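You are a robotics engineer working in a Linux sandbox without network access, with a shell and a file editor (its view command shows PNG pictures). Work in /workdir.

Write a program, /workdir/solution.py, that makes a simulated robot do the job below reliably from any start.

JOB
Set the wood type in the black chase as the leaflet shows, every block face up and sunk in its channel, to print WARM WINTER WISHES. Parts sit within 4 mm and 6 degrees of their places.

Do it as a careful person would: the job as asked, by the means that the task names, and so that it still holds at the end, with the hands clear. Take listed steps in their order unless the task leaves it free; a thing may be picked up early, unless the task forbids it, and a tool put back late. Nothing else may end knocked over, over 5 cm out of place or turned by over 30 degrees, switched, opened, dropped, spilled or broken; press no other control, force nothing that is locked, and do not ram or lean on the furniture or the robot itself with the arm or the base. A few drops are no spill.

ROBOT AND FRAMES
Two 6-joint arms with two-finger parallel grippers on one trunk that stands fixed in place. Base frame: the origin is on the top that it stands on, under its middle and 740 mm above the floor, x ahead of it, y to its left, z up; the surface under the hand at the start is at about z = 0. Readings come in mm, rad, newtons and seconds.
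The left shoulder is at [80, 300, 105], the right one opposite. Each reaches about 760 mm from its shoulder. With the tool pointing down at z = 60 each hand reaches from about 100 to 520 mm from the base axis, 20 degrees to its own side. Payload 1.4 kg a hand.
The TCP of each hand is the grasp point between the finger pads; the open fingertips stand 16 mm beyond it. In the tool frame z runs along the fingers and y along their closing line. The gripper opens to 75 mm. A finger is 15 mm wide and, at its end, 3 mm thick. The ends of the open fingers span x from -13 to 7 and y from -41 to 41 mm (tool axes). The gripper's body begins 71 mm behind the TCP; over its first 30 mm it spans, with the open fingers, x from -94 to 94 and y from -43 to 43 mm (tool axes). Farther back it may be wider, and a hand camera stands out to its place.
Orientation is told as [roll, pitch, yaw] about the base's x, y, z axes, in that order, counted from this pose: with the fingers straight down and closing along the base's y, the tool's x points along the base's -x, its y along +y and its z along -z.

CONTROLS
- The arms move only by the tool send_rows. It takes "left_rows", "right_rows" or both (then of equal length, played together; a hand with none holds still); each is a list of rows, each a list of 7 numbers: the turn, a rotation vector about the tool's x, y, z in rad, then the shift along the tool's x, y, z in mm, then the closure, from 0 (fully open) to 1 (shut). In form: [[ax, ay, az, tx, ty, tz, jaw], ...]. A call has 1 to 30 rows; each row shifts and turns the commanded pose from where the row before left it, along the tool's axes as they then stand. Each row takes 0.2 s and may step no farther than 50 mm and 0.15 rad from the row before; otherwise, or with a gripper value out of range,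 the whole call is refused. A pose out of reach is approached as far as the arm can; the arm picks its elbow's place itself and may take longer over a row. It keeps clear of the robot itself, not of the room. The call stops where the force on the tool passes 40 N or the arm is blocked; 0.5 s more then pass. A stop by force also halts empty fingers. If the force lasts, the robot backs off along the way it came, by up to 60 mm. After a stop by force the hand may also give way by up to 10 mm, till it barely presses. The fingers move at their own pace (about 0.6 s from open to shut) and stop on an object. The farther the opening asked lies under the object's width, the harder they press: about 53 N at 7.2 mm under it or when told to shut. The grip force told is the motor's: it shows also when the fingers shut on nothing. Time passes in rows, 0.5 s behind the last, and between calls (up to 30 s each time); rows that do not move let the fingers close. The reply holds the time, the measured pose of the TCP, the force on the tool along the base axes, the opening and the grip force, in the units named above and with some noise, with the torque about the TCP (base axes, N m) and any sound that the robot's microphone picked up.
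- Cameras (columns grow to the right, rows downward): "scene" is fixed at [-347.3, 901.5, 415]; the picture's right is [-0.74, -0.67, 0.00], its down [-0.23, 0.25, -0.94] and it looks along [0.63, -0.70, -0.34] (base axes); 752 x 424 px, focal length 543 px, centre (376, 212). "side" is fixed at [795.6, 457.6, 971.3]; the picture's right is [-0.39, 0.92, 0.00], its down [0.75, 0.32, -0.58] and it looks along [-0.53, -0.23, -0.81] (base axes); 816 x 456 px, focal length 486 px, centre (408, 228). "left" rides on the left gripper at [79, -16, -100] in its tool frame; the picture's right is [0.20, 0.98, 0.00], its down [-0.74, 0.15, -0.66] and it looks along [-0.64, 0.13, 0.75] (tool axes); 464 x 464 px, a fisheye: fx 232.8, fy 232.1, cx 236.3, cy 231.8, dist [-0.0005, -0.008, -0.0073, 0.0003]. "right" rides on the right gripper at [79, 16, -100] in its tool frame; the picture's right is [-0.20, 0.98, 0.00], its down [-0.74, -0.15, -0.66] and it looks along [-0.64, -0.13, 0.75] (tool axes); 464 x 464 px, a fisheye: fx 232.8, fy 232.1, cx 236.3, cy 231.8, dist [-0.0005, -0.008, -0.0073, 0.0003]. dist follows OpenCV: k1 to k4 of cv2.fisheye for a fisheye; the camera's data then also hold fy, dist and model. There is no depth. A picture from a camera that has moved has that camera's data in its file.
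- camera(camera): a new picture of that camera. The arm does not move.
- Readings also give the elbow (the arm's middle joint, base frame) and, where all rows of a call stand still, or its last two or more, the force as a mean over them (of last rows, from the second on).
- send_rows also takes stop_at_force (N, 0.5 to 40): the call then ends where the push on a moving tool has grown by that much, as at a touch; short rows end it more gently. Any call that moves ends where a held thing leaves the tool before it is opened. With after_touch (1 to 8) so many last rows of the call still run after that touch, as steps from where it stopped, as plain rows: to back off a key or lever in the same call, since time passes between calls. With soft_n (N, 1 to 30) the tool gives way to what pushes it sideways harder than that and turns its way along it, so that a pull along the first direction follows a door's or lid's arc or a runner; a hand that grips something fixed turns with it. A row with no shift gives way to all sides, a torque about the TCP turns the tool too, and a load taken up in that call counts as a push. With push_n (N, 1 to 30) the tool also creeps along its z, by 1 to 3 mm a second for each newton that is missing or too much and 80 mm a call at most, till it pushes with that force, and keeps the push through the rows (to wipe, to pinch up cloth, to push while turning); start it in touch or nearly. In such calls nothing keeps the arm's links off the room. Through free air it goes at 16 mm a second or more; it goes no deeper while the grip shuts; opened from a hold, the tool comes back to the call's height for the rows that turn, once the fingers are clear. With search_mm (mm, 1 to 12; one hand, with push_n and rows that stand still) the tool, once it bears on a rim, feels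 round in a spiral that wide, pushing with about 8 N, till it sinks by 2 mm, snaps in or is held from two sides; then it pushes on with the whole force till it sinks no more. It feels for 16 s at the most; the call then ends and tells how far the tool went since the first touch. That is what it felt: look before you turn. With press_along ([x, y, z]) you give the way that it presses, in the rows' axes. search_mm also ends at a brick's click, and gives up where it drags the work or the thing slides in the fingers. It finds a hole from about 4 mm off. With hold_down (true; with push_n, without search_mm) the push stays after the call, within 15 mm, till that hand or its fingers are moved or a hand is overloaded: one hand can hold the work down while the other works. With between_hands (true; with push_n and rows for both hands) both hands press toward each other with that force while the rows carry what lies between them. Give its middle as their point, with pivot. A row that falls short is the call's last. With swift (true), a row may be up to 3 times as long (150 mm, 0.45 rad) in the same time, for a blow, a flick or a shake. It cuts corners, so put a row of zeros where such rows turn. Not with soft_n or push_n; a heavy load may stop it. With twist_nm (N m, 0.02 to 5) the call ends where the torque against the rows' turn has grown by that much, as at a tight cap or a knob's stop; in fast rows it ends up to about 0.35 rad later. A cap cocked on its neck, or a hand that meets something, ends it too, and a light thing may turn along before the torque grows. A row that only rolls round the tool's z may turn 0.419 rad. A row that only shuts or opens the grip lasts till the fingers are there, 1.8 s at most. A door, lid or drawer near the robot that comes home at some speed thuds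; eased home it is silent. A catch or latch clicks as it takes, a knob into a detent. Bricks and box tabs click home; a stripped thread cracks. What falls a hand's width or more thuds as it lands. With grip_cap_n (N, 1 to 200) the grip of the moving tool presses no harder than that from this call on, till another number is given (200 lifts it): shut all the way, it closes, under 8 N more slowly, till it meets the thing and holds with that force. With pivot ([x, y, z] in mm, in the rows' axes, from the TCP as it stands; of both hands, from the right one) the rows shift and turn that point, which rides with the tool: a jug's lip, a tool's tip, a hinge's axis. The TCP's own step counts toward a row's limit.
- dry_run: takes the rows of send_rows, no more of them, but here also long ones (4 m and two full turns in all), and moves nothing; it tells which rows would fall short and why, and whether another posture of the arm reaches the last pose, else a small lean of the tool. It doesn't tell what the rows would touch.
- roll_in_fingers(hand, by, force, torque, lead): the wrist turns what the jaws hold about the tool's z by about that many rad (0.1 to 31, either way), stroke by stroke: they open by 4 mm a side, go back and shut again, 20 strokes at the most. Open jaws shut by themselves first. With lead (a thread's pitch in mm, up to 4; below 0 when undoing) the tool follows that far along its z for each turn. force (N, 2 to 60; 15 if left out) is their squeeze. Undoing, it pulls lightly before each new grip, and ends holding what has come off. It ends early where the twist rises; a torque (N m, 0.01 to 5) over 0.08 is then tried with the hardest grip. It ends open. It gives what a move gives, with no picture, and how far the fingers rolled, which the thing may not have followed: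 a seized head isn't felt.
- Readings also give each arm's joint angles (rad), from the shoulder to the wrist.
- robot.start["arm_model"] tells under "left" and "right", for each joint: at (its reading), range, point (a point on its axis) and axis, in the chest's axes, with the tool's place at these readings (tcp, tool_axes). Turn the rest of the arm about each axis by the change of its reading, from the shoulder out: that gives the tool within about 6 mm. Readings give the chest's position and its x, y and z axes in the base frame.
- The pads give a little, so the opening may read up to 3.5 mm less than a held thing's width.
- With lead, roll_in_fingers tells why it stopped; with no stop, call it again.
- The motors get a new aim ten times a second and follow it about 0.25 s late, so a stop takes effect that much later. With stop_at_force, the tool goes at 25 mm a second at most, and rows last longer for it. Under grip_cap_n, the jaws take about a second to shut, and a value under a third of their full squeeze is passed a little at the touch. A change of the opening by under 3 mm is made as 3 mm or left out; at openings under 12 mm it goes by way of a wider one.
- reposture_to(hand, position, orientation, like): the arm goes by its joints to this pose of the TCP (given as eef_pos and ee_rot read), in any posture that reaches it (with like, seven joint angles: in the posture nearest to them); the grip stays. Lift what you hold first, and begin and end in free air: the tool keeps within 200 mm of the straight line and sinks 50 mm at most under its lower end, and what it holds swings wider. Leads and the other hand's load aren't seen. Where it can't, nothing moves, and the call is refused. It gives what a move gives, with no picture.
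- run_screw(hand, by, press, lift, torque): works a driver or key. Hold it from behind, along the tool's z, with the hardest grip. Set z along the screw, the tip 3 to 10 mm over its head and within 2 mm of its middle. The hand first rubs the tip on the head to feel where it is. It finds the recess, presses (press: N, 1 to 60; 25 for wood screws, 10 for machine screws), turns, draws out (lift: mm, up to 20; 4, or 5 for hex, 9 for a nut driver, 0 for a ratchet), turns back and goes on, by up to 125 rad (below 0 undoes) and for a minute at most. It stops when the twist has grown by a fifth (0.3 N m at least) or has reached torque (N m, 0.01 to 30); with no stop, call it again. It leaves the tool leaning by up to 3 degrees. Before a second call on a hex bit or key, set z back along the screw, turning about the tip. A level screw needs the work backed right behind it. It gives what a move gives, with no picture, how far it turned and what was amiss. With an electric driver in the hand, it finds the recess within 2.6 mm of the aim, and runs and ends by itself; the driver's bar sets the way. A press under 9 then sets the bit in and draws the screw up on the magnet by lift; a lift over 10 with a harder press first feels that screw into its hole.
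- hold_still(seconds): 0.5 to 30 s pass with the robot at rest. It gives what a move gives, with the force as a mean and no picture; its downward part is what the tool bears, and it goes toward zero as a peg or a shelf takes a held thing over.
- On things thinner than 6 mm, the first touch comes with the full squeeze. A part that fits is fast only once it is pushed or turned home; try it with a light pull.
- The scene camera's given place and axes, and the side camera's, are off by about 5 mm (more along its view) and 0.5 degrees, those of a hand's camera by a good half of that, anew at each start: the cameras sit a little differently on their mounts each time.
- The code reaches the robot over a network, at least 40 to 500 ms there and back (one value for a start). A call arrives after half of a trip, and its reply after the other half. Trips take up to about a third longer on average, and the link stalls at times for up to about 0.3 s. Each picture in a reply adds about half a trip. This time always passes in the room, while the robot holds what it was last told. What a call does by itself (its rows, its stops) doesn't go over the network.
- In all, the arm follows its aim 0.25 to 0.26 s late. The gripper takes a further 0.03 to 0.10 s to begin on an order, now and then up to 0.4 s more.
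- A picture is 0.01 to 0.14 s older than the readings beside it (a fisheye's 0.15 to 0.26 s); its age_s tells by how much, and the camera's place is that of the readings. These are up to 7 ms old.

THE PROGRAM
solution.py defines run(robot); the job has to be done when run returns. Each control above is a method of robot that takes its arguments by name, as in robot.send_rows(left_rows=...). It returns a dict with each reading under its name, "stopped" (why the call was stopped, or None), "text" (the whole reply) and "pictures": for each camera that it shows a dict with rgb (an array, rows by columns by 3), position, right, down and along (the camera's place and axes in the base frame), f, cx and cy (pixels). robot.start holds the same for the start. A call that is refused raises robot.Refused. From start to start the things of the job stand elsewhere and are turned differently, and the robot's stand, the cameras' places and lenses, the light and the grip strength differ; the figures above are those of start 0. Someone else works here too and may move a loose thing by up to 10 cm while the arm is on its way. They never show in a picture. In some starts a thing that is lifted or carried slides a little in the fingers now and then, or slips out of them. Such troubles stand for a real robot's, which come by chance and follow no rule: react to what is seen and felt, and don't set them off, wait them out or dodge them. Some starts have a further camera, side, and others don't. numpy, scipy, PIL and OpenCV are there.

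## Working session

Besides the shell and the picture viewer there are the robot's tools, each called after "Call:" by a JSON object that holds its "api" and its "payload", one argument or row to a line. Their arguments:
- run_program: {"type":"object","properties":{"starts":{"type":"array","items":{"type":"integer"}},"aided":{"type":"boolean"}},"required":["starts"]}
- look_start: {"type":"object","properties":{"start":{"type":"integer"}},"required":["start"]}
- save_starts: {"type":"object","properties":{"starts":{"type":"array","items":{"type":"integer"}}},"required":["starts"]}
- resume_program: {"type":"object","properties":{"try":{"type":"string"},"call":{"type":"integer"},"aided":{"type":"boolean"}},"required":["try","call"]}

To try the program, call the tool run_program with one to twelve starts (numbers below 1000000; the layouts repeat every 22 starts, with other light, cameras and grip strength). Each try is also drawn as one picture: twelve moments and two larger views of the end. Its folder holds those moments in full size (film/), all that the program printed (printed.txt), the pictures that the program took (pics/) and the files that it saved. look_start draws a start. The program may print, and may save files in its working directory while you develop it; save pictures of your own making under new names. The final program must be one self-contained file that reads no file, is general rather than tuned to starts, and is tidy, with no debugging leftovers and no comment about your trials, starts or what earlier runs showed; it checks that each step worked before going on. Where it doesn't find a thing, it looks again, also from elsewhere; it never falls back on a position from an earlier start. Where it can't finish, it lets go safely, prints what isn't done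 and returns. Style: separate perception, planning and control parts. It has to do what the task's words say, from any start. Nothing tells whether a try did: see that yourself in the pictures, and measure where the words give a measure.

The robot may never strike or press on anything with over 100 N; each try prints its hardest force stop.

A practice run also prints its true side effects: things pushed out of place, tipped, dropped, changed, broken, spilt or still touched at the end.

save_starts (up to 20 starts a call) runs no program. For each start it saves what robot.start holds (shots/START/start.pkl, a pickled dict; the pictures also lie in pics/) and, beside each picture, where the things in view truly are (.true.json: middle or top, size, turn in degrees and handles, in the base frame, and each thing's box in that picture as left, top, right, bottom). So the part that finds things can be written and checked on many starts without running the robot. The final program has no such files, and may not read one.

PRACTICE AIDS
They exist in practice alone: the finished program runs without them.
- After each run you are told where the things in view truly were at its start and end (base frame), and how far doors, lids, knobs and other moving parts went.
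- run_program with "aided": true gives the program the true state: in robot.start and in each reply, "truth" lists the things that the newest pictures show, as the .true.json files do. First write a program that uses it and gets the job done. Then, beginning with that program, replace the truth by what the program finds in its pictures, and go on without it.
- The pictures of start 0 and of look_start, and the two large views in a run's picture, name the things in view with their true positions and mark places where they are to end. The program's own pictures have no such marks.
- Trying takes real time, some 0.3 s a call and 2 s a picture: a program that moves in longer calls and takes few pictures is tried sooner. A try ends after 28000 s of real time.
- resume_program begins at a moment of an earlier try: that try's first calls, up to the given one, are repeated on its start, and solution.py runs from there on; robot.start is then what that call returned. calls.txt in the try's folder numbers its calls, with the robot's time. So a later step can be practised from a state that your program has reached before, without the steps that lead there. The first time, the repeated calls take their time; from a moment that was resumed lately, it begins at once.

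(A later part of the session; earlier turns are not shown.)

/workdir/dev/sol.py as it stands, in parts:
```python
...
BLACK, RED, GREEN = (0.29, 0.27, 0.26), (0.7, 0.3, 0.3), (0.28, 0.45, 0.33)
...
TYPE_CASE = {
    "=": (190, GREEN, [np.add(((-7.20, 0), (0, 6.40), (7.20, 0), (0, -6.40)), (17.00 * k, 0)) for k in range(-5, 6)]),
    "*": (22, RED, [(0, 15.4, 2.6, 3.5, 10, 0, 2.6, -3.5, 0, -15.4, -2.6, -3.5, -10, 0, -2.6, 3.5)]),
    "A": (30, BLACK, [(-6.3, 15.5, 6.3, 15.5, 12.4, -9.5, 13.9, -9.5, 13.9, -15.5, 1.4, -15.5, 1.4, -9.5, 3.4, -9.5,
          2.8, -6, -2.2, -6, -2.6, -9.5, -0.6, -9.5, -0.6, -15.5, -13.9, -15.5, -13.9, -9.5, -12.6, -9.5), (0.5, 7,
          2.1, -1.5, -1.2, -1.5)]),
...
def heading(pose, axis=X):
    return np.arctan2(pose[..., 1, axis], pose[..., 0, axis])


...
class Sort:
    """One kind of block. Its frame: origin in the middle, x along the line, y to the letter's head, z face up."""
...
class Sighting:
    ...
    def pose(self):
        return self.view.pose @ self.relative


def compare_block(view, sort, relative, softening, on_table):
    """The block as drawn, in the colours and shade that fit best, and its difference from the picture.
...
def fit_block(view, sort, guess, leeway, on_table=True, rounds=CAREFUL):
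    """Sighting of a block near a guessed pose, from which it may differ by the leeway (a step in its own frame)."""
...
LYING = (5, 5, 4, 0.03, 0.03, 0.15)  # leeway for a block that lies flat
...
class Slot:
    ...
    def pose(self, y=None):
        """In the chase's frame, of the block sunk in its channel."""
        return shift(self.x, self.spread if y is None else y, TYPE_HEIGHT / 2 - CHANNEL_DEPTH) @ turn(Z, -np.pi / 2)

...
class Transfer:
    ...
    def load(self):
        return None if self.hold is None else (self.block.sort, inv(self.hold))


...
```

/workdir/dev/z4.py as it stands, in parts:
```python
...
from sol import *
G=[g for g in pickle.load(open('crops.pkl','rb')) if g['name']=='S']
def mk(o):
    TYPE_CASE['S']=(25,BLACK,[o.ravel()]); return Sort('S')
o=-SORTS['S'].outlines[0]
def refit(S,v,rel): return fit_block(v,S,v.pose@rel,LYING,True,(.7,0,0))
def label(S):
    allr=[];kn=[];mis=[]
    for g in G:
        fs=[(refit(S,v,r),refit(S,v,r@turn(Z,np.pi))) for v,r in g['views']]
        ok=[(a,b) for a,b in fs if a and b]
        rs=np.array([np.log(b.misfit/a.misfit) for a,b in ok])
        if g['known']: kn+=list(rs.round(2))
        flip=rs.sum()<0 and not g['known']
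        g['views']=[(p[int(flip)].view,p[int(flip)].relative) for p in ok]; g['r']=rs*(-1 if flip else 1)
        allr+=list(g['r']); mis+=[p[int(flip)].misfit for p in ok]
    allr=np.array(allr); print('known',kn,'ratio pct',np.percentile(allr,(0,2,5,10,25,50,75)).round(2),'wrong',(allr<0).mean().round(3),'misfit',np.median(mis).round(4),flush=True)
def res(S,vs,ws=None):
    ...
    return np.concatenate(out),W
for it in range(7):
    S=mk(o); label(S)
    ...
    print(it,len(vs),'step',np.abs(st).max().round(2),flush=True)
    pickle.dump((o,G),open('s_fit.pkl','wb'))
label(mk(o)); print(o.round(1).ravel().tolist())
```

```bash
cd /workdir; cat src/h_bench.py
```

```text
# ---- What is known of the bench ----

IN_CHASE = (4, 2, 4, 0.08, 0.08, 0.08)  # leeway for a block that has been set
SLIPS_IN_CHASE = ([(along, 0, 0, 0, 0, 0) for along in (4, -4, 8, -8)]
                  + [(0, way * 2, 6, way * 0.3, 0, 0) for way in (1, -1)] + [(0, 0, 6, 0, way * 0.3, 0) for way in (1, -1)]
                  + [(0, 0, 6, 0, way * 0.06, 0) for way in (1, -1)] + [(0, 0, CHANNEL_DEPTH, 0, 0, 0)])


@dataclass(eq=False)
class Thing:
    """The chase or a block, with the sightings of it during the first survey."""
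    pose: np.ndarray
    sort: Sort = None
    sure: bool = True  # of its sort
    sightings: list = field(default_factory=list)
    misses: int = 0  # pictures in a row that should have shown it and did not
    fallen: bool = False  # it may lie any way up, and is only roughly measured

    @property
    def box(self):
        return self.pose, self.sort.half


class Slot:
    """The place of one block in the form. A line is set from its -y end, each block against the one before."""

    def __init__(self, channel, index, before):
        self.x, self.channel_end, line = channel
        widths = [SORTS[name].width for name in line]
        self.sort, self.before, self.closes_line = SORTS[line[index]], before, index == len(line) - 1
        self.packed = sum(widths[:index]) + widths[index] / 2 - self.channel_end
        self.slack = 2 * self.channel_end - sum(widths)
        self.spread = self.packed + self.slack * (index + 1) / (len(line) + 1)
        self.name = f"{line[index]} of {line}" if len(line) > 1 else f"{'far' if self.x > 0 else 'near'} border"
        self.block = None

    def pose(self, y=None):
        """In the chase's frame, of the block sunk in its channel."""
        return shift(self.x, self.spread if y is None else y, TYPE_HEIGHT / 2 - CHANNEL_DEPTH) @ turn(Z, -np.pi / 2)

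    def holds(self, pose, leniency=1.0):
        """Whether a block at this pose in the chase's frame is sunk here, face up and the right way round."""
        offset = inv(self.pose()) @ pose
        misses = np.abs(np.r_[offset[:3, 3], offset[2, :2]])
        right_way = offset[0, X] > 0 or self.sort.name in EITHER_WAY_UP + NEARLY_EITHER_WAY_UP
        allowed = np.array([15, 2.8, 3.3, min(0.2, 3 / self.sort.half[X]), 0.14]) * leniency
        return right_way and offset[2, Z] > 0 and (misses < allowed).all()


def slots_of(step):
    slots = []
    for channel in step:
        for index in range(len(channel[2])):
            slots.append(Slot(channel, index, slots[-1] if index else None))
    return slots


FOOT_BOXES = [box_between(np.eye(4), *spans) for spans in FEET]


def leaflet_boxes(pose, doubt):
    half_width = LEAFLET_HALF_WIDTH + doubt
    return [box_between(pose @ turn(Y, LEAFLET_LEAN), (-2 - doubt / 3, 6), (-half_width, half_width), (0, LEAFLET_LENGTH)),
            box_between(pose, (95, LEAFLET_FOOTING), (60 - half_width, half_width - 60), (0, 170))]


STEEP = 0.95  # the greatest slant from which a block is told for sure


def well_seen(cameras, lens, clear, points, slant=STEEP, boxes=()):
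    """Per camera pose, whether it shows the surroundings of each point from steeply enough above."""
    inner = cv2.erode(clear, np.ones((31, 31)), borderValue=0)
    seen = np.zeros(cameras.shape[:-2] + (len(points),), bool)
    for camera, row in zip(cameras.reshape(-1, 4, 4), seen.reshape(-1, len(points))):
        rays = points - camera[:3, 3]
        row[:] = np.hypot(rays[:, X], rays[:, Y]) < -slant * rays[:, Z]
        if row.any():
            row[row] = sample(inner, lens.project(rays[row] @ camera[:3, :3])) > 0.99
        if row.any():
            row[row] = in_sight(camera, points[row], boxes)
    return seen


class Bench:
    """The chase, the furniture and the blocks, and which parts of the top still need a look."""

    CELL = 20.0

    def __init__(self, sighting):
        self.chase = Thing(levelled(sighting.pose, CHASE_TOP), sightings=[sighting])
        self.leaflet = None
        self.blocks = []
        self.slots = [slot for step in STEPS for slot in slots_of(step)]
        self.furnish()
        steps = [np.arange(low, high, self.CELL) for low, high in WORKPLACE]
        cells = carry(self.chase.pose, np.stack(np.meshgrid(*steps, 0), -1).reshape(-1, 3))
        self.cells = cells[cells[:, X] > 0] * (1, 1, 0) + (0, 0, STENCILS.HEIGHT)
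        self.doubt = np.ones(len(self.cells))
        self.bare = np.zeros(len(self.cells), bool)
        self.clues = np.zeros(len(self.cells))  # how likely a fallen block lies there
        self.felt = {}  # by sort, from finger to finger, where a fallen block was not as wide as it looked
        self.searched = False  # since a block was last lost
        self.surveying = True  # while nothing has been moved, all pictures serve to measure the arms

    def furnish(self):
        floor = levelled(self.chase.pose, 0)
        own = (floor @ shift(CHASE_OUTSIDE[X] + 35), 50) if self.leaflet is None else (self.leaflet, 3)
        self.furniture = (leaflet_boxes(*own) + leaflet_boxes(floor @ shift(*NEXT_LEAFLET) @ turn(Z, np.pi), 12)
                          + [box_between(floor, x, y, (0, height)) for x, y, height in NEXT_THINGS]
                          + FOOT_BOXES)

    @property
    def chase_box(self):
        return self.chase.pose @ shift(z=-CHASE_TOP / 2), np.r_[CHASE_OUTSIDE, CHASE_TOP / 2]

    @property
    def loose(self):
        fast = [slot.block for slot in self.slots]
        return [block for block in self.blocks if block not in fast]

    @property
    def strays(self):
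        """The blocks that have fallen, or lie on the chase and are not set."""
        return [block for block in self.loose if block.fallen or self.over_chase(block.pose[:3, 3], 8)]

    def stock(self):
        """Per sort, how many more blocks have been found than the form needs."""
        stock = Counter(block.sort for block in self.blocks if block.sure)
        stock.subtract(slot.sort for slot in self.slots)
        return stock

    def missing(self):
        return -self.stock()

    def wanting(self):
        """Whether to search on: a block is missing, and no fallen one is known, which might hide it and so comes first."""
        return bool(self.missing()) and not any(block.fallen for block in self.blocks)

    def end_survey(self):
        self.surveying = False
        for thing in self.blocks + [self.chase]:
            thing.sightings = []

    def over_chase(self, points, margin=0.0):
        return box_distance(points, self.chase.pose, np.r_[CHASE_OUTSIDE, 1e3]) < margin

    def floor(self, points):
        """The height of the table, the chase's top or a channel's bottom under these points, reckoned on the high side."""
        x, y, _ = carry(inv(self.chase.pose), points).T
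        in_channel = np.any([(np.abs(x - slot.x) < slot.sort.half[Y] - 2) & (np.abs(y) < slot.channel_end - 3)
                             for slot in self.slots], 0)
        return self.over_chase(points, 2) * CHASE_TOP - in_channel * (CHANNEL_DEPTH - 3)

    def measure_chase(self, view, held=None):
        """The chase's pose as this picture shows it, or else as it was; what lies in it is moved along."""
        found = sight_chase(view, self.chase.pose, self.blocks) or search_chase(view)
        if found is None:
            return self.chase.pose
        pose = levelled(found.pose, CHASE_TOP)
        for block in self.blocks:
            if block is not held and self.over_chase(block.pose[:3, 3]):
                block.pose = pose @ inv(self.chase.pose) @ block.pose
        self.chase.pose = pose
        return found.pose

    def measure_in_chase(self, view, block, chase):
        """Bring a block on the chase up to date; chase is its pose in this picture. False if the block is not seen."""
        found = sight_loosely(view, block.sort, chase @ inv(self.chase.pose) @ block.pose, IN_CHASE, SLIPS_IN_CHASE)
        if found:
            block.pose = self.chase.pose @ inv(chase) @ found.pose
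        return found is not None

    def seat(self, slot, y=None):
        """A slot's block can only lie sunk and straight, behind those before it; by default about where it was seen."""
        place = inv(self.chase.pose) @ slot.block.pose
        y = np.clip(place[1, 3] if y is None else y, slot.packed, slot.channel_end - slot.sort.half[X])
        slot.block.pose = self.chase.pose @ slot.pose(y) @ turn(Z, np.pi * (place[1, X] > 0))

    def find_fallen(self, views, place):
        """A missing block that these pictures show about a place, however it lies, or None."""
        surplus, loose = +self.stock(), self.loose
        solids = ([(TABLE, *box_between(levelled(self.chase.pose, 0), *WORKPLACE, (-50, 0)))]
                  + chase_solids(self.chase.pose) + [(ANYTHING, *box) for box in self.furniture]
                  + [(block.sort, *block.box) for block in self.blocks
                     if block.sure and not (block.sort in surplus and block in loose)])
        evidence = []
        for view in views:
            chase = sight_chase(view, self.chase.pose, self.blocks)
            evidence.append(Evidence(replace(view, pose=self.chase.pose @ inv(chase.relative)) if chase else view, solids))
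        steps = np.arange(-110, 111, 4)
        points = np.stack(np.meshgrid(place[X] + steps, place[Y] + steps, (10, 18, 26, 38)), -1).reshape(-1, 3)
        fits = [(*fit_stray(evidence, sort, seed, solids, self.felt.get(sort, np.zeros(3))), sort)
                for seed in stray_seeds(evidence, points[self.in_workplace(points)]) for sort in self.missing()]
        support, pose, sort = max(fits, key=lambda fit: fit[0], default=(0, None, None))
        return Thing(pose, sort, fallen=True) if support > 0.24 else None

    def in_workplace(self, points):
        return (box_distance(points, *box_between(self.chase.pose, *WORKPLACE, (-50, 50))) < 0) & (points[..., X] > 0)

    def near(self, place, radius):
        return norm((self.cells - place)[:, :2], axis=1) < radius

    def lose(self, block):
        """The block is not where it was: forget it, and look round there."""
        self.blocks.remove(block)
        near = self.near(block.pose[:3, 3], 130 + block.sort.half[X])
        self.doubt[near], self.bare[near], self.searched = 1, False, False
        self.clues[self.near(block.pose[:3, 3], 0.75 * self.CELL)] = 2

    def suspect_chase(self):
        self.clues[self.over_chase(self.cells, -30)] = 0.2

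    def forget_table(self):
        self.blocks = [block for block in self.blocks if block.fallen or self.over_chase(block.pose[:3, 3], 8)]
        self.doubt[:], self.bare[:] = 1, False

    def study(self, view, measured=None):
        """Bring the blocks on the table up to date with a picture; one may have been measured in it already."""
        screens = self.furniture + ([(measured.pose, measured.sort.half + 3)] if measured else [])
        plan = Overhead(view, STENCILS.HEIGHT, 2, 1.2 * (view.pose[2, 3] - STENCILS.HEIGHT), screens)
        for block in self.loose:
            if block is not measured and block not in self.strays:
                self.review(block, plan, screens)
        wanted = self.in_workplace(plan.points) & ~self.over_chase(plan.points, 12)
        for pose, half in self.furniture + [block.box for block in self.blocks if block.sure]:
            wanted &= self.beside(view, plan.points, pose, half)
        for guesses in border_guesses(plan, wanted):
            self.add(plan, *identify(view, guesses))
        for block in self.blocks:
            if block.sort.is_border:
                wanted &= self.beside(view, plan.points, *block.box)
        for guesses in STENCILS.guesses(plan, wanted):
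            self.add(plan, *identify(view, guesses))
        self.tick_off(plan, wanted)

    @staticmethod
    def beside(view, points, pose, half):
        """Whether the camera's rays through these points miss a box and its surroundings."""
        eye = view.pose[:3, 3]
        return in_sight(view.pose, eye + (points - eye) * (eye[Z] / (eye[Z] - points[..., Z:])), [(pose, half + 5)])

    def review(self, block, plan, screens):
        """Measure a known block anew if the picture shows it well, and forget it if it is gone."""
        view, outline = plan.view, carry(block.pose, block.sort.corners[4:] * (0.6, 1, 1))
        ray = block.pose[:3, 3] - view.pose[:3, 3]
        if norm(ray[:2]) > -ray[Z] or not (view.shows(outline) & in_sight(view.pose, outline, screens)).all():
            return
        found, supplanted = verify_block(view, block.sort, block.pose) if block.sure else (None, True)
        if found and found.misfit < GOOD_FIT + 0.03:
            if norm((found.pose - block.pose)[:2, 3]) > 30:
                block.sightings = []
            block.pose, block.misses = levelled(found.pose, TYPE_HEIGHT / 2), 0
            block.sightings += [found] * self.surveying
        elif supplanted:
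            self.blocks.remove(block)
        else:
            block.misses += 1
            bared = sample(np.float32(plan.bare), plan.cells(outline)).sum() > 1.5
            if bared or (self.surveying and block.misses > np.clip(len(block.sightings), 1, 2)):
                self.lose(block)

    def add(self, plan, sighting, sure):
        if sighting and plan.on_table(sighting.pose, sighting.sort.half):
            block = Thing(levelled(sighting.pose, TYPE_HEIGHT / 2), sighting.sort, sure, [sighting])
            if not any(other.sure for other in self.overlapping(block)):
                self.admit(block)

    def overlapping(self, block):
        points = carry(block.pose, spaced(block.sort.half * [(-0.8, 0, 0), (0.8, 0, 0)], 8))
        return [other for other in self.loose if box_distance(points, *other.box).min() < (0 if block.fallen else 4)]

    def admit(self, block):
        """Take a block into the list, in the stead of those that were thought to lie in its place."""
        self.blocks = [other for other in self.blocks if other not in self.overlapping(block)] + [block]

    def tick_off(self, plan, wanted):
        """Note where the table is bare, where it needs another look, and where wood lies that is no known block."""
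        view, cells = plan.view, plan.cells(self.cells)
        bare = sample(cv2.erode(np.float32(plan.bare), np.ones((9, 9))), cells) > 0.99
        self.doubt[well_seen(view.pose, view.lens, view.clear, self.cells)] *= 0.3
        self.bare = bare | (self.bare & (sample(blur(np.float32(plan.woody), 3), cells) < 0.05))
        self.doubt[bare | self.over_chase(self.cells, 10)] = 0
        wood = sample(blur(np.float32(plan.woody & wanted), 4), cells)
        self.clues = np.where(wood > 0.3, np.maximum(self.clues, wood), self.clues * ~(bare & (self.clues <= 1)))
        for block in self.blocks:
            gap = box_distance(self.cells, *block.box)
            self.doubt[gap < 22] = 0 if block.sure else 1.5
            self.clues[(gap < 22) & (self.clues <= 1)] *= not block.sure
```

```bash
cd /workdir; cat src/k_job.py
```

```text
# ======================================================================================
# The job
# ======================================================================================

IN_HAND = (5, 0.8, 4, 0.02, 0.15, 0.02)  # leeway for a held block
SLIPS_IN_HAND = ([(along, 0, 0, 0, 0, 0) for along in (4, -4, 8, -8)] + [(0, 0, down, 0, 0, 0) for down in (-4, -8)]
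                 + [(0, 0, -2, 0, angle, 0) for angle in (0.1, -0.1, 0.25, -0.25, 0.5, -0.5)])
EMPTY = 9.0  # fingers that shut farther hold nothing
CROSSWISE = [1, 0, 2, 4, 3, 5]  # reorders these for a block that is held by its ends


class Survey:
    """Moves one arm at a time about the bench, and finds what lies on it."""

    def __init__(self, robot):
        self.arms = {side: Arm(robot, side) for side in OTHER}
        self.models = {side: arm.model for side, arm in self.arms.items()}
        self.views = [arm.model.view(robot.start["pictures"][side], arm.opening) for side, arm in self.arms.items()]
        self.bench = self.planner = self.active = None

    def begin(self):
        first = self.find_chase()
        self.active = OTHER[first]
        for side in (first, OTHER[first]):
            self.get_to_know(self.call_on(side))
            self.search_with(side, 60)
        self.search()
        self.bench.end_survey()
        self.views.clear()

    def find_chase(self):
        """Swing a hand toward the middle, away from what stands at the sides, and turn it till the chase shows."""
        for arm in self.arms.values():
            arm.anchor()
        for arm in sorted(self.arms.values(), key=lambda arm: abs(arm.joints[0])):
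            start = arm.joints
            for swing, roll in ((0.45, 0), (0.8, 0), (0.7, 0.7), (0.6, -0.7), (0.1, 0)):
                goal = np.r_[-swing * arm.chain.side, start[1:5], roll * arm.chain.side]
                with suppress(Blocked):
                    arm.travel(np.linspace(arm.joints, goal, 20))
                found = search_chase(self.keep(arm.look()))
                if found:
                    self.bench = Bench(found)
                    self.calibrate()
                    self.planner = Planner(self.arms, self.bench)
                    return arm.side
        raise Setback("the chase cannot be found")

    def calibrate(self):
        bench = self.bench
        calibrate(self.models, [bench.chase] + [block for block in bench.blocks if block.sure and block.sightings])
        for view in self.views:
            view.pose = self.models[view.side].camera(view.joints)
        bench.furnish()

    def get_to_know(self, arm):
        """Measure an arm's errors on the chase and on its own fingers, and the leaflet's place."""
        bench, first = self.bench, len(self.views)
        marks = carry(bench.chase.pose, np.stack(np.meshgrid(*[np.linspace(-100, 100, 7)] * 2, 0), -1).reshape(-1, 3))
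        lookouts, seen = self.planner.prospects(arm.side, marks, 1.6)
        promise = seen.mean(1) / norm(arm.model.camera(lookouts)[:, :3, 3] - bench.chase.pose[:3, 3], axis=1) ** 0.5
        count = 0
        for _ in range(9):
            lookout = lookouts[(promise / (8 + norm(lookouts - arm.joints, axis=1))).argmax()]
            promise *= np.minimum(norm(lookouts - lookout, axis=1) / 1.6, 1)
            found = self.go_to(arm, lookout) and search_chase(self.keep(arm.look()))
            if found:
                if len(bench.chase.sightings) == 1 and bench.chase.sightings[0].share < min(0.6, found.share):
                    bench.chase.pose, bench.chase.sightings = levelled(found.pose, CHASE_TOP), []
                bench.chase.sightings.append(found)
                self.calibrate()
                count += 1
            own = [view for view in self.views if view.side == arm.side]
            arm.model.fingers = sight_fingers(own, arm.model.told_mount) if count >= 4 else None
            if arm.model.fingers:
                break
        self.calibrate()
        if bench.leaflet is None:
            bench.leaflet = search_leaflet(self.views, bench.chase.pose)
            bench.furnish()
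        for view in self.views[first:]:
            self.study(view)

    def keep(self, view):
        if self.bench is None or self.bench.surveying:
            self.views.append(view)
        return view

    def search_with(self, side, least_gain, slant=STEEP):
        """Look with one arm where most is left to be seen, while that is worth it and blocks are missing."""
        lookouts, seen = self.planner.prospects(side, self.bench.cells, slant)
        while self.bench.wanting():
            gain = seen @ self.bench.doubt
            if gain.max(initial=0) < least_gain:
                return
            arm = self.call_on(side)
            best = (gain / (3 + norm(lookouts - arm.joints, axis=1))).argmax()
            seen[norm(lookouts - lookouts[best], axis=1) < 0.3] = False
            if self.go_to(arm, lookouts[best]):
                self.study(self.keep(arm.look()))

    def study(self, view):
        self.bench.study(view)
        if self.bench.surveying:
            self.calibrate()

    def search(self):
        for least_gain, slant in ((10, STEEP), (3, STEEP), (2, 1.15)):
            for side in (self.active, OTHER[self.active]):
                if self.bench.wanting():
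                    self.search_with(side, least_gain, slant)

    def search_again(self):
        """Look for what has gone missing: where it was lost, round there, on the chase, and at last everywhere."""
        bench = self.bench
        for widen in (None, None, bench.suspect_chase, bench.forget_table, None):
            if widen and bench.wanting():
                widen()
            while bench.wanting() and bench.clues.any():
                self.hunt(bench.cells[bench.clues.argmax()])
            self.search()
        if bench.wanting() or not bench.missing():
            bench.searched, bench.clues[:] = True, 0

    def hunt(self, place):
        """Look at a place from all round for a missing block, and once more if that lies off to the side."""
        bench, places, block = self.bench, [place], None
        reach = 70 if SORTS["="] in bench.missing() else 40
        while len(places) < 3 and bench.missing():
            views = []
            for view in self.views_of(places[-1] + [(0, 0, 0), (reach, 0, 0), (-reach, 0, 0), (0, reach, 0), (0, -reach, 0)], 4):
                bench.study(view)
                if not bench.missing():
                    return
                views.append(view)
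            block = bench.find_fallen(views, places[-1]) if len(views) > 1 else None
            if block is None or norm((block.pose[:3, 3] - places[-1])[:2]) < 35:
                break
            places.append(block.pose[:3, 3])
        if block:
            bench.admit(block)
        for place in places:
            bench.clues[bench.near(place, 70)] = 0

    def views_of(self, points, count, sides=None, from_here=False):
        """Pictures of these points, one after another, each from a new direction."""
        if from_here:
            yield self.arms[self.active].look()
        taken = []
        for side in sides or (self.active, OTHER[self.active]):
            lookouts, seen = self.planner.prospects(side, points, 1.2)
            rays = self.models[side].camera(lookouts)[:, :3, 3] - points.mean(0)
            costs = norm(rays, axis=1) + norm(rays[:, :2], axis=1) / 2 - 500 * seen.mean(1)
            costs[seen.mean(1) < 0.5] = np.inf
            rays /= norm(rays, axis=1, keepdims=True)
            for _ in range(count + 4):
                alike = (rays @ np.reshape(taken, (-1, 3)).T).max(1, initial=0)
                totals = costs + 900 * alike + 30 * norm(lookouts - self.arms[side].joints, axis=1)
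                if len(taken) == count or not np.isfinite(totals[alike < 0.96]).any():
                    break
                best = np.where(alike < 0.96, totals, np.inf).argmin()
                costs[norm(lookouts - lookouts[best], axis=1) < 0.4] = np.inf
                if self.go_to(self.call_on(side), lookouts[best]):
                    taken.append(rays[best])
                    yield self.arms[side].look()

    def call_on(self, side):
        """Put the other arm to rest, and give this one."""
        if self.active != side:
            self.rest(self.arms[self.active])
            self.active = side
        return self.arms[side]

    def rest(self, arm):
        rests = self.planner.rests(arm.side)
        while len(rests) and not self.go_to(arm, rests[0]):
            rests = rests[norm(rests[:, :3] - rests[0, :3], axis=1) > 0.3]
        self.planner.resting[arm.side] = arm.joints

    def go_to(self, arm, joints, load=None):
        """Travel to a posture; False if there is no free way."""
        for _ in range(4):
            path = self.planner.route(arm.side, arm.joints, joints, load)
            if path is None:
                break
            with suppress(Blocked):
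                arm.travel(path)
                return True
        return False


class Compositor(Survey):
    """Sets the form, block by block, and checks each."""

    TRIES = 20  # transfers for one slot

    def set_form(self):
        tries = Counter()
        while True:
            slot = next((slot for slot in self.bench.slots if slot.block is None), None)
            if slot is None:
                if self.proof():
                    return
            elif tries[slot] >= self.TRIES:
                raise Setback(f"the {slot.name} could not be set")
            else:
                tries[slot] += self.work_on(slot)

    def work_on(self, slot):
        """Take one step toward filling a slot; gives how much of a try that was."""
        bench, transfer = self.bench, None
        try:
            if bench.wanting() and not bench.searched:
                self.search_again()
            transfer = self.planner.next_transfer(slot)
            if transfer is None:
                self.look_anew()
                return 4
            self.carry_out(transfer)
            if slot.block:
                self.planner.failures, self.planner.tried_spots = Counter(), []
            if slot.block and slot.closes_line and slot.before and slot.slack > 3:
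                self.justify([other for other in bench.slots if other.x == slot.x])
        except Setback as setback:
            print(f"{slot.name}: {setback}; trying again")
            self.recover(transfer)
            if slot.before and isinstance(setback, Jammed):
                self.reinspect(slot.before)
            elif slot.before and transfer and self.wedged(transfer.block, slot.before.block):
                slot.before.block = None
            return 0.25 if isinstance(setback, Blocked) else 1
        return 1

    def wedged(self, block, neighbour):
        """Whether a fallen block cannot be got out, and lies so near its neighbour that this had better come out first."""
        gap = box_distance(carry(block.pose, block.sort.edges), *neighbour.box).min()
        return block.fallen and gap < 15 and self.planner.failures[block.sort] >= 3

    def look_anew(self):
        """No way is seen to go on: measure the strays again, or else look over the table afresh."""
        for block in self.bench.strays:
            self.bench.lose(block)
        if not self.bench.missing():
            self.bench.forget_table()
        self.search_again()

    def carry_out(self, transfer):
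        arm = self.call_on(transfer.side)
        if transfer.block.fallen or self.locate(arm, transfer.block, transfer.grip):
            self.pick_up(arm, transfer)
            if transfer.slot:
                self.insert(arm, transfer)
                self.inspect(transfer.slot, transfer.block)
            else:
                self.put_down(arm, transfer)

    def recover(self, transfer):
        """After a setback: get the hand clear and empty, with no block dropped."""
        arm = self.arms[self.active]
        if transfer:
            self.planner.failures.update([transfer.block.sort, (transfer.side, transfer.grip)])
        for attempt in range(6):
            try:
                if transfer and transfer.load and arm.opening < EMPTY:
                    transfer.block.pose, transfer.hold = arm.tool @ transfer.load[1], None
                    transfer.block.fallen = True
                load = transfer and transfer.load
                if not load and arm.closure == 1 and arm.opening > EMPTY:
                    arm.set_opening(arm.opening + 12)
                arm.glide(raised(arm.tool, load, CARRY_HEIGHT * (1 if load else 2)), touches=True)
                arm.anchor()
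                if load and arm.opening > EMPTY:
                    (self.set_aside if attempt < 4 else self.let_go)(arm, transfer)
                elif load:
                    continue
                if transfer and transfer.block.fallen and transfer.block in self.bench.blocks:
                    self.bench.lose(transfer.block)
                return arm.set_opening(FULL_OPENING)
            except Setback as setback:
                print(f"While clearing the hand: {setback}")
        raise Setback("the hand cannot be cleared")

    def set_aside(self, arm, transfer):
        transfer.block.pose = arm.tool @ inv(transfer.hold)
        aside = self.planner.aside(transfer.block, [(0, arm.side, replace(transfer.grip, hold=transfer.hold))])
        if aside is None:
            raise Setback("there is no free spot for the block")
        transfer.goal = aside.goal
        self.put_down(arm, transfer)

    def let_go(self, arm, transfer):
        """Lower the held block onto whatever is under it."""
        block, bench = transfer.block, self.bench
        outline = carry(arm.tool @ inv(transfer.hold), block.sort.edges) * (1, 1, 0)
        under = [pose[2, 3] + half[Z] for pose, half in [bench.chase_box] + [other.box for other in bench.blocks if other is not block]
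                 if box_distance(outline, pose, half * (1, 1, 9)).min() < 0]
        arm.glide(shift(z=max(under, default=0) - lowest(arm.tool, transfer.load)) @ arm.tool, touches=True)
        block.pose, block.fallen, transfer.hold = arm.tool @ inv(transfer.hold), True, None
        self.release(arm, transfer.grip)

    def hover(self, arm, tool, load=None):
        if not self.go_to(arm, arm.model.joints(raised(tool, load), nearest=True), load):
            raise Blocked("no free way leads there")

    # ---- Taking a block ----

    def locate(self, arm, block, grip):
        """Go over a block and measure it; False if it is not where it was."""
        bench, expected, model = self.bench, block.pose, arm.model
        camera = raised(expected @ grip.approach) @ model.mount
        top = carry(expected, [(0, 0, TYPE_HEIGHT / 2)])
        arm.set_opening(FULL_OPENING)
        view = None
        if not (well_seen(camera, model.lens, model.clear_of_hand(FULL_OPENING), top)[0]
                and in_sight(camera, carry(expected, block.sort.corners), bench.furniture).mean() > 0.7):
            view = next(self.views_of(top, 1, [arm.side]), None)
        if view is None:
            self.hover(arm, expected @ grip.approach)
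            view = arm.look()
        if bench.over_chase(top[0], 8):
            found = sight_loosely(view, block.sort, expected, IN_CHASE, SLIPS_IN_CHASE)
            block.pose = found.pose if found else expected
        else:
            found, _ = verify_block(view, block.sort, expected)
            block.pose = levelled(found.pose, found.pose[2, 3]) if found else expected
        if not found:
            bench.lose(block)
            self.planner.failures[arm.side, grip] += 0.3
        bench.study(view, found and block)
        return found and norm(to_step(inv(expected) @ block.pose) / (8, 8, 8, 0.2, 0.2, 0.12)) < 1

    def take_hold(self, arm, block, grip):
        """Lower the fingers round a block and shut them; gives the tool's pose in the block's frame."""
        reach = self.planner.reach_for(block, grip)
        if reach is None:
            raise Blocked("there is no room for the fingers")
        _, tool, opening = reach
        poised, top = tool @ shift(z=-grip.back), carry(block.pose, block.sort.corners)[:, Z].max()
        if norm((arm.tool - poised)[:3, 3]) > 28 or block.fallen:
            self.hover(arm, shift(z=12) @ poised)
        arm.set_opening(opening)
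        arm.glide(poised)
        if norm(arm.settle(poised, 3, 4, free=True)) > 5:
            raise Setback("the hand does not come to rest over the block")
        arm.glide(tool, touches=block.fallen or self.bench.over_chase(tool[:3, 3]))
        miss = arm.settle(tool, 2)
        if norm(miss[:2]) > 4 or miss[Z] > np.clip(top - lowest(tool) - 6.5, 2, 6):
            raise Setback("the fingers did not get down beside the block")
        arm.set_opening(0)
        misjudged = block.fallen and not felt_as(arm.opening, grip.width)
        self.bench.felt = {block.sort: arm.tool[:3, Y] * arm.opening} if misjudged else {}
        self.check_hold(arm, grip)
        return grip.hold @ shift(*(inv(block.pose @ grip.approach) @ arm.tool)[:3, 3] * (1, 0, 1))

    def pick_up(self, arm, transfer):
        transfer.hold = self.take_hold(arm, transfer.block, transfer.grip)
        arm.glide(raised(arm.tool, transfer.load), rest=0)
        self.check_hold(arm, transfer.grip)

    @staticmethod
    def check_hold(arm, grip):
        if not felt_as(arm.opening, grip.width):
            raise Setback("the block is not in the fingers")

    def bring(self, arm, transfer):
        """Carry the block over its goal and measure how it sits in the fingers; gives the picture, and whether it could."""
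        block = transfer.block
        self.hover(arm, transfer.goal @ transfer.hold, transfer.load)
        self.check_hold(arm, transfer.grip)
        view = arm.look()
        tool, axes = arm.model.tool(view.joints), np.s_[:] if transfer.grip.width == block.sort.depth else CROSSWISE
        expected = tool @ inv(transfer.hold)
        found = sight_loosely(replace(view, clear=arm.model.clear_of_hand(arm.opening, True)), block.sort, expected,
                              np.array(IN_HAND)[axes], np.array(SLIPS_IN_HAND)[:, axes])
        seen = found is not None and (found.misfit < GOOD_FIT or norm(to_step(inv(expected) @ found.pose)[3:]) < 0.15)
        if seen:
            transfer.hold = inv(halfway_in_depth(found, expected)) @ tool
        block.pose = tool @ inv(transfer.hold)
        return view, seen

    # ---- Putting it down ----

    def put_down(self, arm, transfer):
        bench, block = self.bench, transfer.block
        self.planner.tried_spots.append(transfer.goal[:2, 3])
        if block.fallen:
            self.planner.failures[arm.side, transfer.grip] += 0.5
            self.hover(arm, transfer.goal @ transfer.hold, transfer.load)
            self.check_hold(arm, transfer.grip)
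        else:
            bench.study(self.bring(arm, transfer)[0], block)
        outline = carry(transfer.goal, block.sort.edges)
        if any(box_distance(outline, *other.box).min() < 8 for other in bench.blocks if other is not block):
            raise Setback("the spot for the block is taken")
        tool, doubt = transfer.goal @ transfer.hold, 3 * block.fallen
        arm.glide(shift(z=3 + doubt) @ tool)
        arm.glide(shift(z=-0.5 - doubt) @ tool, touches=True)
        block.pose, transfer.hold = levelled(arm.tool @ inv(transfer.hold), TYPE_HEIGHT / 2), None
        self.release(arm, transfer.grip)
        if block.fallen:
            bench.lose(block)

    @staticmethod
    def release(arm, grip):
        arm.set_opening(grip.width + 12)
        drawn_back = arm.tool @ shift(z=-np.array([4, 12, 20]))
        if abs(arm.tool[2, Y]) > 0.7:  # the lower finger has to slide out from under the block without lifting it
            drawn_back[:, 2, 3] = arm.tool[2, 3] - 1
        arm.move([*drawn_back, blend(drawn_back[-1], raised(drawn_back[-1]), 0.6), raised(drawn_back[-1])], rest=0, touches=True)
        arm.set_opening(FULL_OPENING)

    def insert(self, arm, transfer):
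        bench, slot, block = self.bench, transfer.slot, transfer.block
        turned = (inv(bench.chase.pose) @ transfer.goal)[1, X] > 0
        for attempt in range(3):
            view, seen = self.bring(arm, transfer)
            if not seen:
                raise Setback("the block in the fingers cannot be made out")
            chase = bench.measure_chase(view, block)
            goal, transfer.goal = transfer.goal, bench.chase.pose @ slot.pose() @ turn(Z, np.pi * turned)
            costs = self.planner.entry_costs(arm.side, slot, turned, transfer.hold)
            if not np.isfinite(costs).any():
                raise Setback("the block cannot be set as it is held")
            if norm((goal - transfer.goal)[:3, 3]) > 10:
                continue
            wall = WALLS[costs.argmin() if attempt != 1 or np.isinf(costs).any() else 1 - costs.argmin()]
            beside = -slot.channel_end
            if slot.before:
                beside = (inv(bench.chase.pose) @ slot.before.block.pose)[1, 3] + slot.before.sort.half[X]
            over, down, enter, close_up = (
                raised(np.array([chase @ entry_pose(slot, turned, wall, *move) @ transfer.hold for move in moves]),
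                       height=chase[2, 3] + 1, opening=arm.opening + 6) for moves in entry_moves(slot, beside))
            arm.move(over)
            arm.settle(over[-1], 2, free=True)
            arm.move(down, touches=True)
            if arm.miss(down[-1], 4.5)[Z] < 4.5:
                arm.move(enter, touches=True)
                depth = chase[2, 3] - lowest(enter[-1], transfer.load)
                if arm.miss(enter[-1], 0.55 * depth)[Z] < 0.55 * depth:
                    arm.move(close_up, touches=True)
                    place = inv(chase) @ arm.tool @ inv(transfer.hold)
                    block.pose = bench.chase.pose @ slot.pose(max(place[1, 3], slot.packed)) @ turn(Z, np.pi * turned)
                    transfer.hold = None
                    return self.release(arm, transfer.grip)
            arm.glide(raised(arm.tool, transfer.load), touches=True)
        raise Jammed("the block does not go in")

    # ---- Checking and finishing ----

    def inspect(self, slot, block):
        """Look whether the block sits in its slot; if it does not seem to, look from elsewhere too."""
        bench, seen = self.bench, False
        for view in self.views_of(block.pose[None, :3, 3], 2, from_here=True):
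            if bench.measure_in_chase(view, block, bench.measure_chase(view)):
                if slot.holds(inv(bench.chase.pose) @ block.pose):
                    slot.block = block
                    return bench.seat(slot)
                if seen:
                    break
                seen = True
        if not seen:
            bench.lose(block)
        raise Setback("the block does not sit in its place")

    def reinspect(self, slot):
        block, slot.block = slot.block, None
        with suppress(Setback):
            self.inspect(slot, block)

    def justify(self, line):
        """Share out a line's slack: slide its second half to the far end."""
        slot = line[len(line) // 2]
        for _, side, grip in [option for option in self.planner.pick_options(slot.block) if option[2].sets][:3]:
            try:
                arm = self.call_on(side)
                self.hover(arm, slot.block.pose @ grip.approach)
                view = arm.look()
                self.bench.measure_in_chase(view, slot.block, self.bench.measure_chase(view))
                self.bench.seat(slot)
                self.take_hold(arm, slot.block, grip)
                start, along = arm.tool, self.bench.chase.pose[:3, Y]
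                pushes = slot.slack + np.array([-2, 0, OVERREACH, OVERREACH, 1])
                arm.move([shift(*along * push) @ start for push in pushes], touches=True)
                self.release(arm, grip)
                for other in line[len(line) // 2:]:
                    self.bench.seat(other, other.packed + other.slack)
                return
            except Setback as setback:
                print(f"Spacing the line: {setback}; trying again")
                self.recover(None)

    def proof(self):
        """Look over the whole form; a block that does not sit right is to be set anew, with the rest of its line."""
        bench, unproven = self.bench, list(self.bench.slots)
        for slot in bench.slots:
            if slot in unproven:
                line = [other.block.pose[:3, 3] for other in unproven if other.x == slot.x]
                for view in self.views_of(np.array(line[:3]), 3):
                    chase = bench.measure_chase(view)
                    for other in unproven[:]:
                        top = carry(other.block.pose, [(0, 0, TYPE_HEIGHT / 2)])
                        if (well_seen(view.pose, view.lens, view.clear, top, 1.15)[0]
                                and bench.measure_in_chase(view, other.block, chase)
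                                and other.holds(inv(bench.chase.pose) @ other.block.pose, 1.7)):
                            bench.seat(other)
                            unproven.remove(other)
                    if slot not in unproven:
                        break
        for slot in bench.slots:
            if slot in unproven or (slot.before and slot.before.block is None):
                slot.block = None
        return not unproven

    def stand_clear(self):
        with suppress(Setback):
            self.rest(self.arms[self.active])


def run(robot):
    compositor = Compositor(robot)
    try:
        compositor.begin()
        compositor.set_form()
        print("The form is set.")
    except Setback as setback:
        slots = compositor.bench.slots if compositor.bench else []
        print(f"Not done: {setback}. Still open: {', '.join(slot.name for slot in slots if not slot.block) or 'all'}.")
    if compositor.planner:
        compositor.stand_clear()
```

```bash
cd /workdir/dev; sed -e "s/g\['name'\]=='S'/g['name']=='N'/; s/TYPE_CASE\['S'\]=(25,BLACK,\[o.ravel()\]); return Sort('S')/TYPE_CASE['N']=(34,BLACK,[o.ravel()]); return Sort('N')/; s/o=-SORTS\['S'\].outlines\[0\]/o=SORTS['N'].outlines[0].astype(float)/; s/s_fit.pkl/n_fit.pkl/; s/range(7)/range(4)/; s/print('known',kn,/print('known',len(kn),np.min(kn),/" z4.py > z6.py; timeout 570 python3 z6.py; grep -n "EITHER_WAY_UP" ../src/*.py | cut -c1-220
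```

```text
known 100 0.2 ratio pct [0.2  0.24 0.27 0.31 0.37 0.43 0.52] wrong 0.0 misfit 0.0903
0 75 step 0.33
known 100 0.16 ratio pct [0.16 0.27 0.32 0.35 0.41 0.49 0.57] wrong 0.0 misfit 0.0853
1 75 step 0.19
known 100 0.21 ratio pct [0.21 0.28 0.33 0.35 0.42 0.52 0.59] wrong 0.0 misfit 0.0837
2 75 step 0.13
known 100 0.21 ratio pct [0.21 0.29 0.31 0.37 0.42 0.52 0.61] wrong 0.0 misfit 0.0841
3 75 step 0.11
known 100 0.22 ratio pct [0.22 0.28 0.3  0.37 0.44 0.53 0.62] wrong 0.0 misfit 0.0834
[-16.1, 15.7, -4.6, 15.6, -4.1, 8.8, -5.7, 9.2, -6.1, 0.5, 3.2, 15.6, 16.0, 15.6, 16.1, 8.9, 14.4, 9.0, 14.5, -9.1, 16.2, -9.0, 16.2, -15.6, 4.7, -15.5, 4.4, -8.7, 6.0, -9.2, 5.9, 1.4, -4.3, -15.5, -14.1, -15.5, -14.4, 9.2, -16.1, 9.1]
../src/b_glyphs_tail.py:1:EITHER_WAY_UP = "=*I"
../src/b_glyphs_tail.py:2:NEARLY_EITHER_WAY_UP = "HNS"
../src/g_search.py:114:                      np.radians(np.arange(0, 180 if sort.name in EITHER_WAY_UP + NEARLY_EITHER_WAY_UP else 360, 12))]
../src/g_search.py:236:    if found and on_table and sort.name in NEARLY_EITHER_WAY_UP:
../src/h_bench.py:47:        right_way = offset[0, X] > 0 or self.sort.name in EITHER_WAY_UP + NEARLY_EITHER_WAY_UP
../src/i_plan.py:364:        turns = (False, True) if slot.sort.name in EITHER_WAY_UP else (False,)
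```

```bash
cd /workdir/dev; cat > z7.py <<'E'
import pickle,sol,time,sys
from sol import *
G=[g for g in pickle.load(open('crops.pkl','rb')) if g['name']=='H']
def mk(d):
    q=[(2.15,3+d),(2.15,9.05),(.55,9.05),(.55,15.7),(14.5,15.7),(14.5,9.05),(12.75,9.05),(12.75,-9.05),(14.5,-9.05),(14.5,-15.7),(.55,-15.7),(.55,-9.05),(2.15,-9.05),(2.15,-3+d)]
    o=np.array(q+[(-x,y) for x,y in q[::-1]])
    TYPE_CASE['H']=(31,BLACK,[o.ravel()]); return Sort('H')
H0,Hp,Hm=mk(0),mk(.5),mk(-.5)
def est(v,rel):
    f=fit_block(v,H0,v.pose@rel,LYING,True,(.7,0,0,0))
    if not f: return None
    r=f.relative
    c0=compare_block(v,H0,r,0,True); w=np.sqrt(c0[2])[...,None]
    J=((compare_block(v,Hp,r,0,True)[1]-compare_block(v,Hm,r,0,True)[1])*w).ravel()
    return -(J@(c0[1]*w).ravel())/(J@J), norm(r[:3,3]), np.degrees(np.arctan2(inv(r)[1,3],inv(r)[2,3])),np.degrees(heading(f.pose))
for g in sorted(G,key=lambda g:g['layout']):
    es=[e for e in (est(*x) for x in g['views']) if e]
    s=1 if np.sin(np.radians(es[0][3]+25))>0 else -1
    print(g['run'][4:],g['layout'],f"{(es[0][3]+25)%180-25:4.0f}",' '.join(f"{s*e[0]:+.2f}({e[1]:.0f},{s*e[2]:+.0f})" for e in es))
E
timeout 570 python3 z7.py
```

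```text
start88 0   14 -0.15(170,-6) -0.08(168,-5) -0.12(168,-6)
start110 0   14 -0.13(157,-7) -0.29(157,-10)
start89 1  131 -0.10(196,+40) +0.20(166,+8)
start90 2  -11 +0.01(167,-7) -0.29(169,+28) -0.04(167,-8)
start69 3   55 +0.13(230,-22) -0.16(148,+14) -0.19(172,-6) -0.01(227,-35) +0.13(218,-37) -0.39(168,+7)
start69 3   55 +0.05(230,-21) -0.21(176,-15)
start91 3   54 +0.08(231,-22) -0.07(150,+15) -0.30(177,-30) +0.24(224,-43) +0.38(217,-44) -0.00(170,+8)
start70 4   -8 +0.19(203,-43) -0.07(228,-19) +0.61(214,-34) +0.23(223,-35) +0.25(210,-14) +0.10(223,-35) +0.31(210,-13) -0.08(221,-35)
start92 4   -9 +0.55(202,-42) -0.13(190,+38) +0.22(166,-21) -0.02(164,-8)
start93 5   90 +0.16(166,+8)
start72 6   79 -0.48(226,-10) +0.05(218,-30) +0.00(217,-31) +0.06(167,-32) +0.05(217,-31) -0.19(186,-10) -0.15(210,-13) -0.14(168,+12)
start94 6   79 +0.05(219,-45) -0.10(164,-15) -0.09(153,-15) -1.17(208,+42) -0.13(166,+5) -0.16(158,+4) -0.02(161,+8) -0.02(151,+8)
start73 7   -3 -0.49(229,-31) -0.14(198,+4) -0.01(208,-22) -0.04(209,-22) +0.04(207,-21) +0.08(208,-22)
start73 7  -15 -0.00(222,-25)
start95 7  -16 +0.06(202,-42) -0.26(174,-9) -0.06(174,-11)
start74 8   80 -0.11(153,-17) -0.09(153,-17) -0.21(103,+37)
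start74 8   80 -0.07(178,+4) -0.02(155,-20)
start96 8   80 -0.42(232,+24) -0.09(163,+5)
start75 9   31 +0.13(198,-43) -0.16(165,+8)
start97 9   30 +0.05(203,-41) -0.31(167,+7) -0.19(167,+7) -0.19(191,+4) -0.01(168,-37) -0.16(168,+7) -0.23(168,+7) +0.27(166,-34)
start76 10   67 -1.23(230,-21)
start76 10   67 -1.14(230,-21)
start98 10   67 -0.47(229,-21) -0.08(176,+3) -0.29(148,-2) +0.07(195,-31) -0.14(193,-36) +0.24(223,-36) +0.22(211,-39) -0.19(150,-6)
start99 11  -18 +0.03(150,+8) -0.24(215,+11) +0.03(156,-22) -0.04(196,-12) -0.19(187,-12) +0.11(214,+16) +0.03(167,+4) -0.13(166,+6)
start34 12   93 -0.02(187,-37) -0.23(168,+34)
start34 12   93 -0.16(166,+33)
start100 12   93 -0.17(208,+30) -0.14(147,+6) -0.18(163,-6) -0.18(162,+8) -0.31(164,-5) -0.13(163,+7) -0.05(165,-6) -0.17(164,+8)
start101 13  141 -0.16(164,+34)
start102 14   55 +0.25(153,+16) +0.07(170,+20)
start59 15  141 -0.15(174,-20) -0.05(162,-5)
start61 17   75 +0.47(228,+3)
start61 17   74 +0.38(229,+3) +0.30(177,-40) +0.05(170,-0) +0.25(170,-25) +0.04(166,-13) +0.13(165,+6) +0.05(164,-8) +0.12(165,+10)
start61 17   74 +0.45(228,+4) +0.33(178,-41)
start83 17   74 +0.24(230,+5)
start83 17   75 +0.09(230,+5)
start83 17   74 +0.02(230,+5) +0.18(179,-40)
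start84 18  104 +0.12(148,+2)
start41 19  -14 -0.25(144,-11) -0.08(163,-5) -0.18(162,-6)
```

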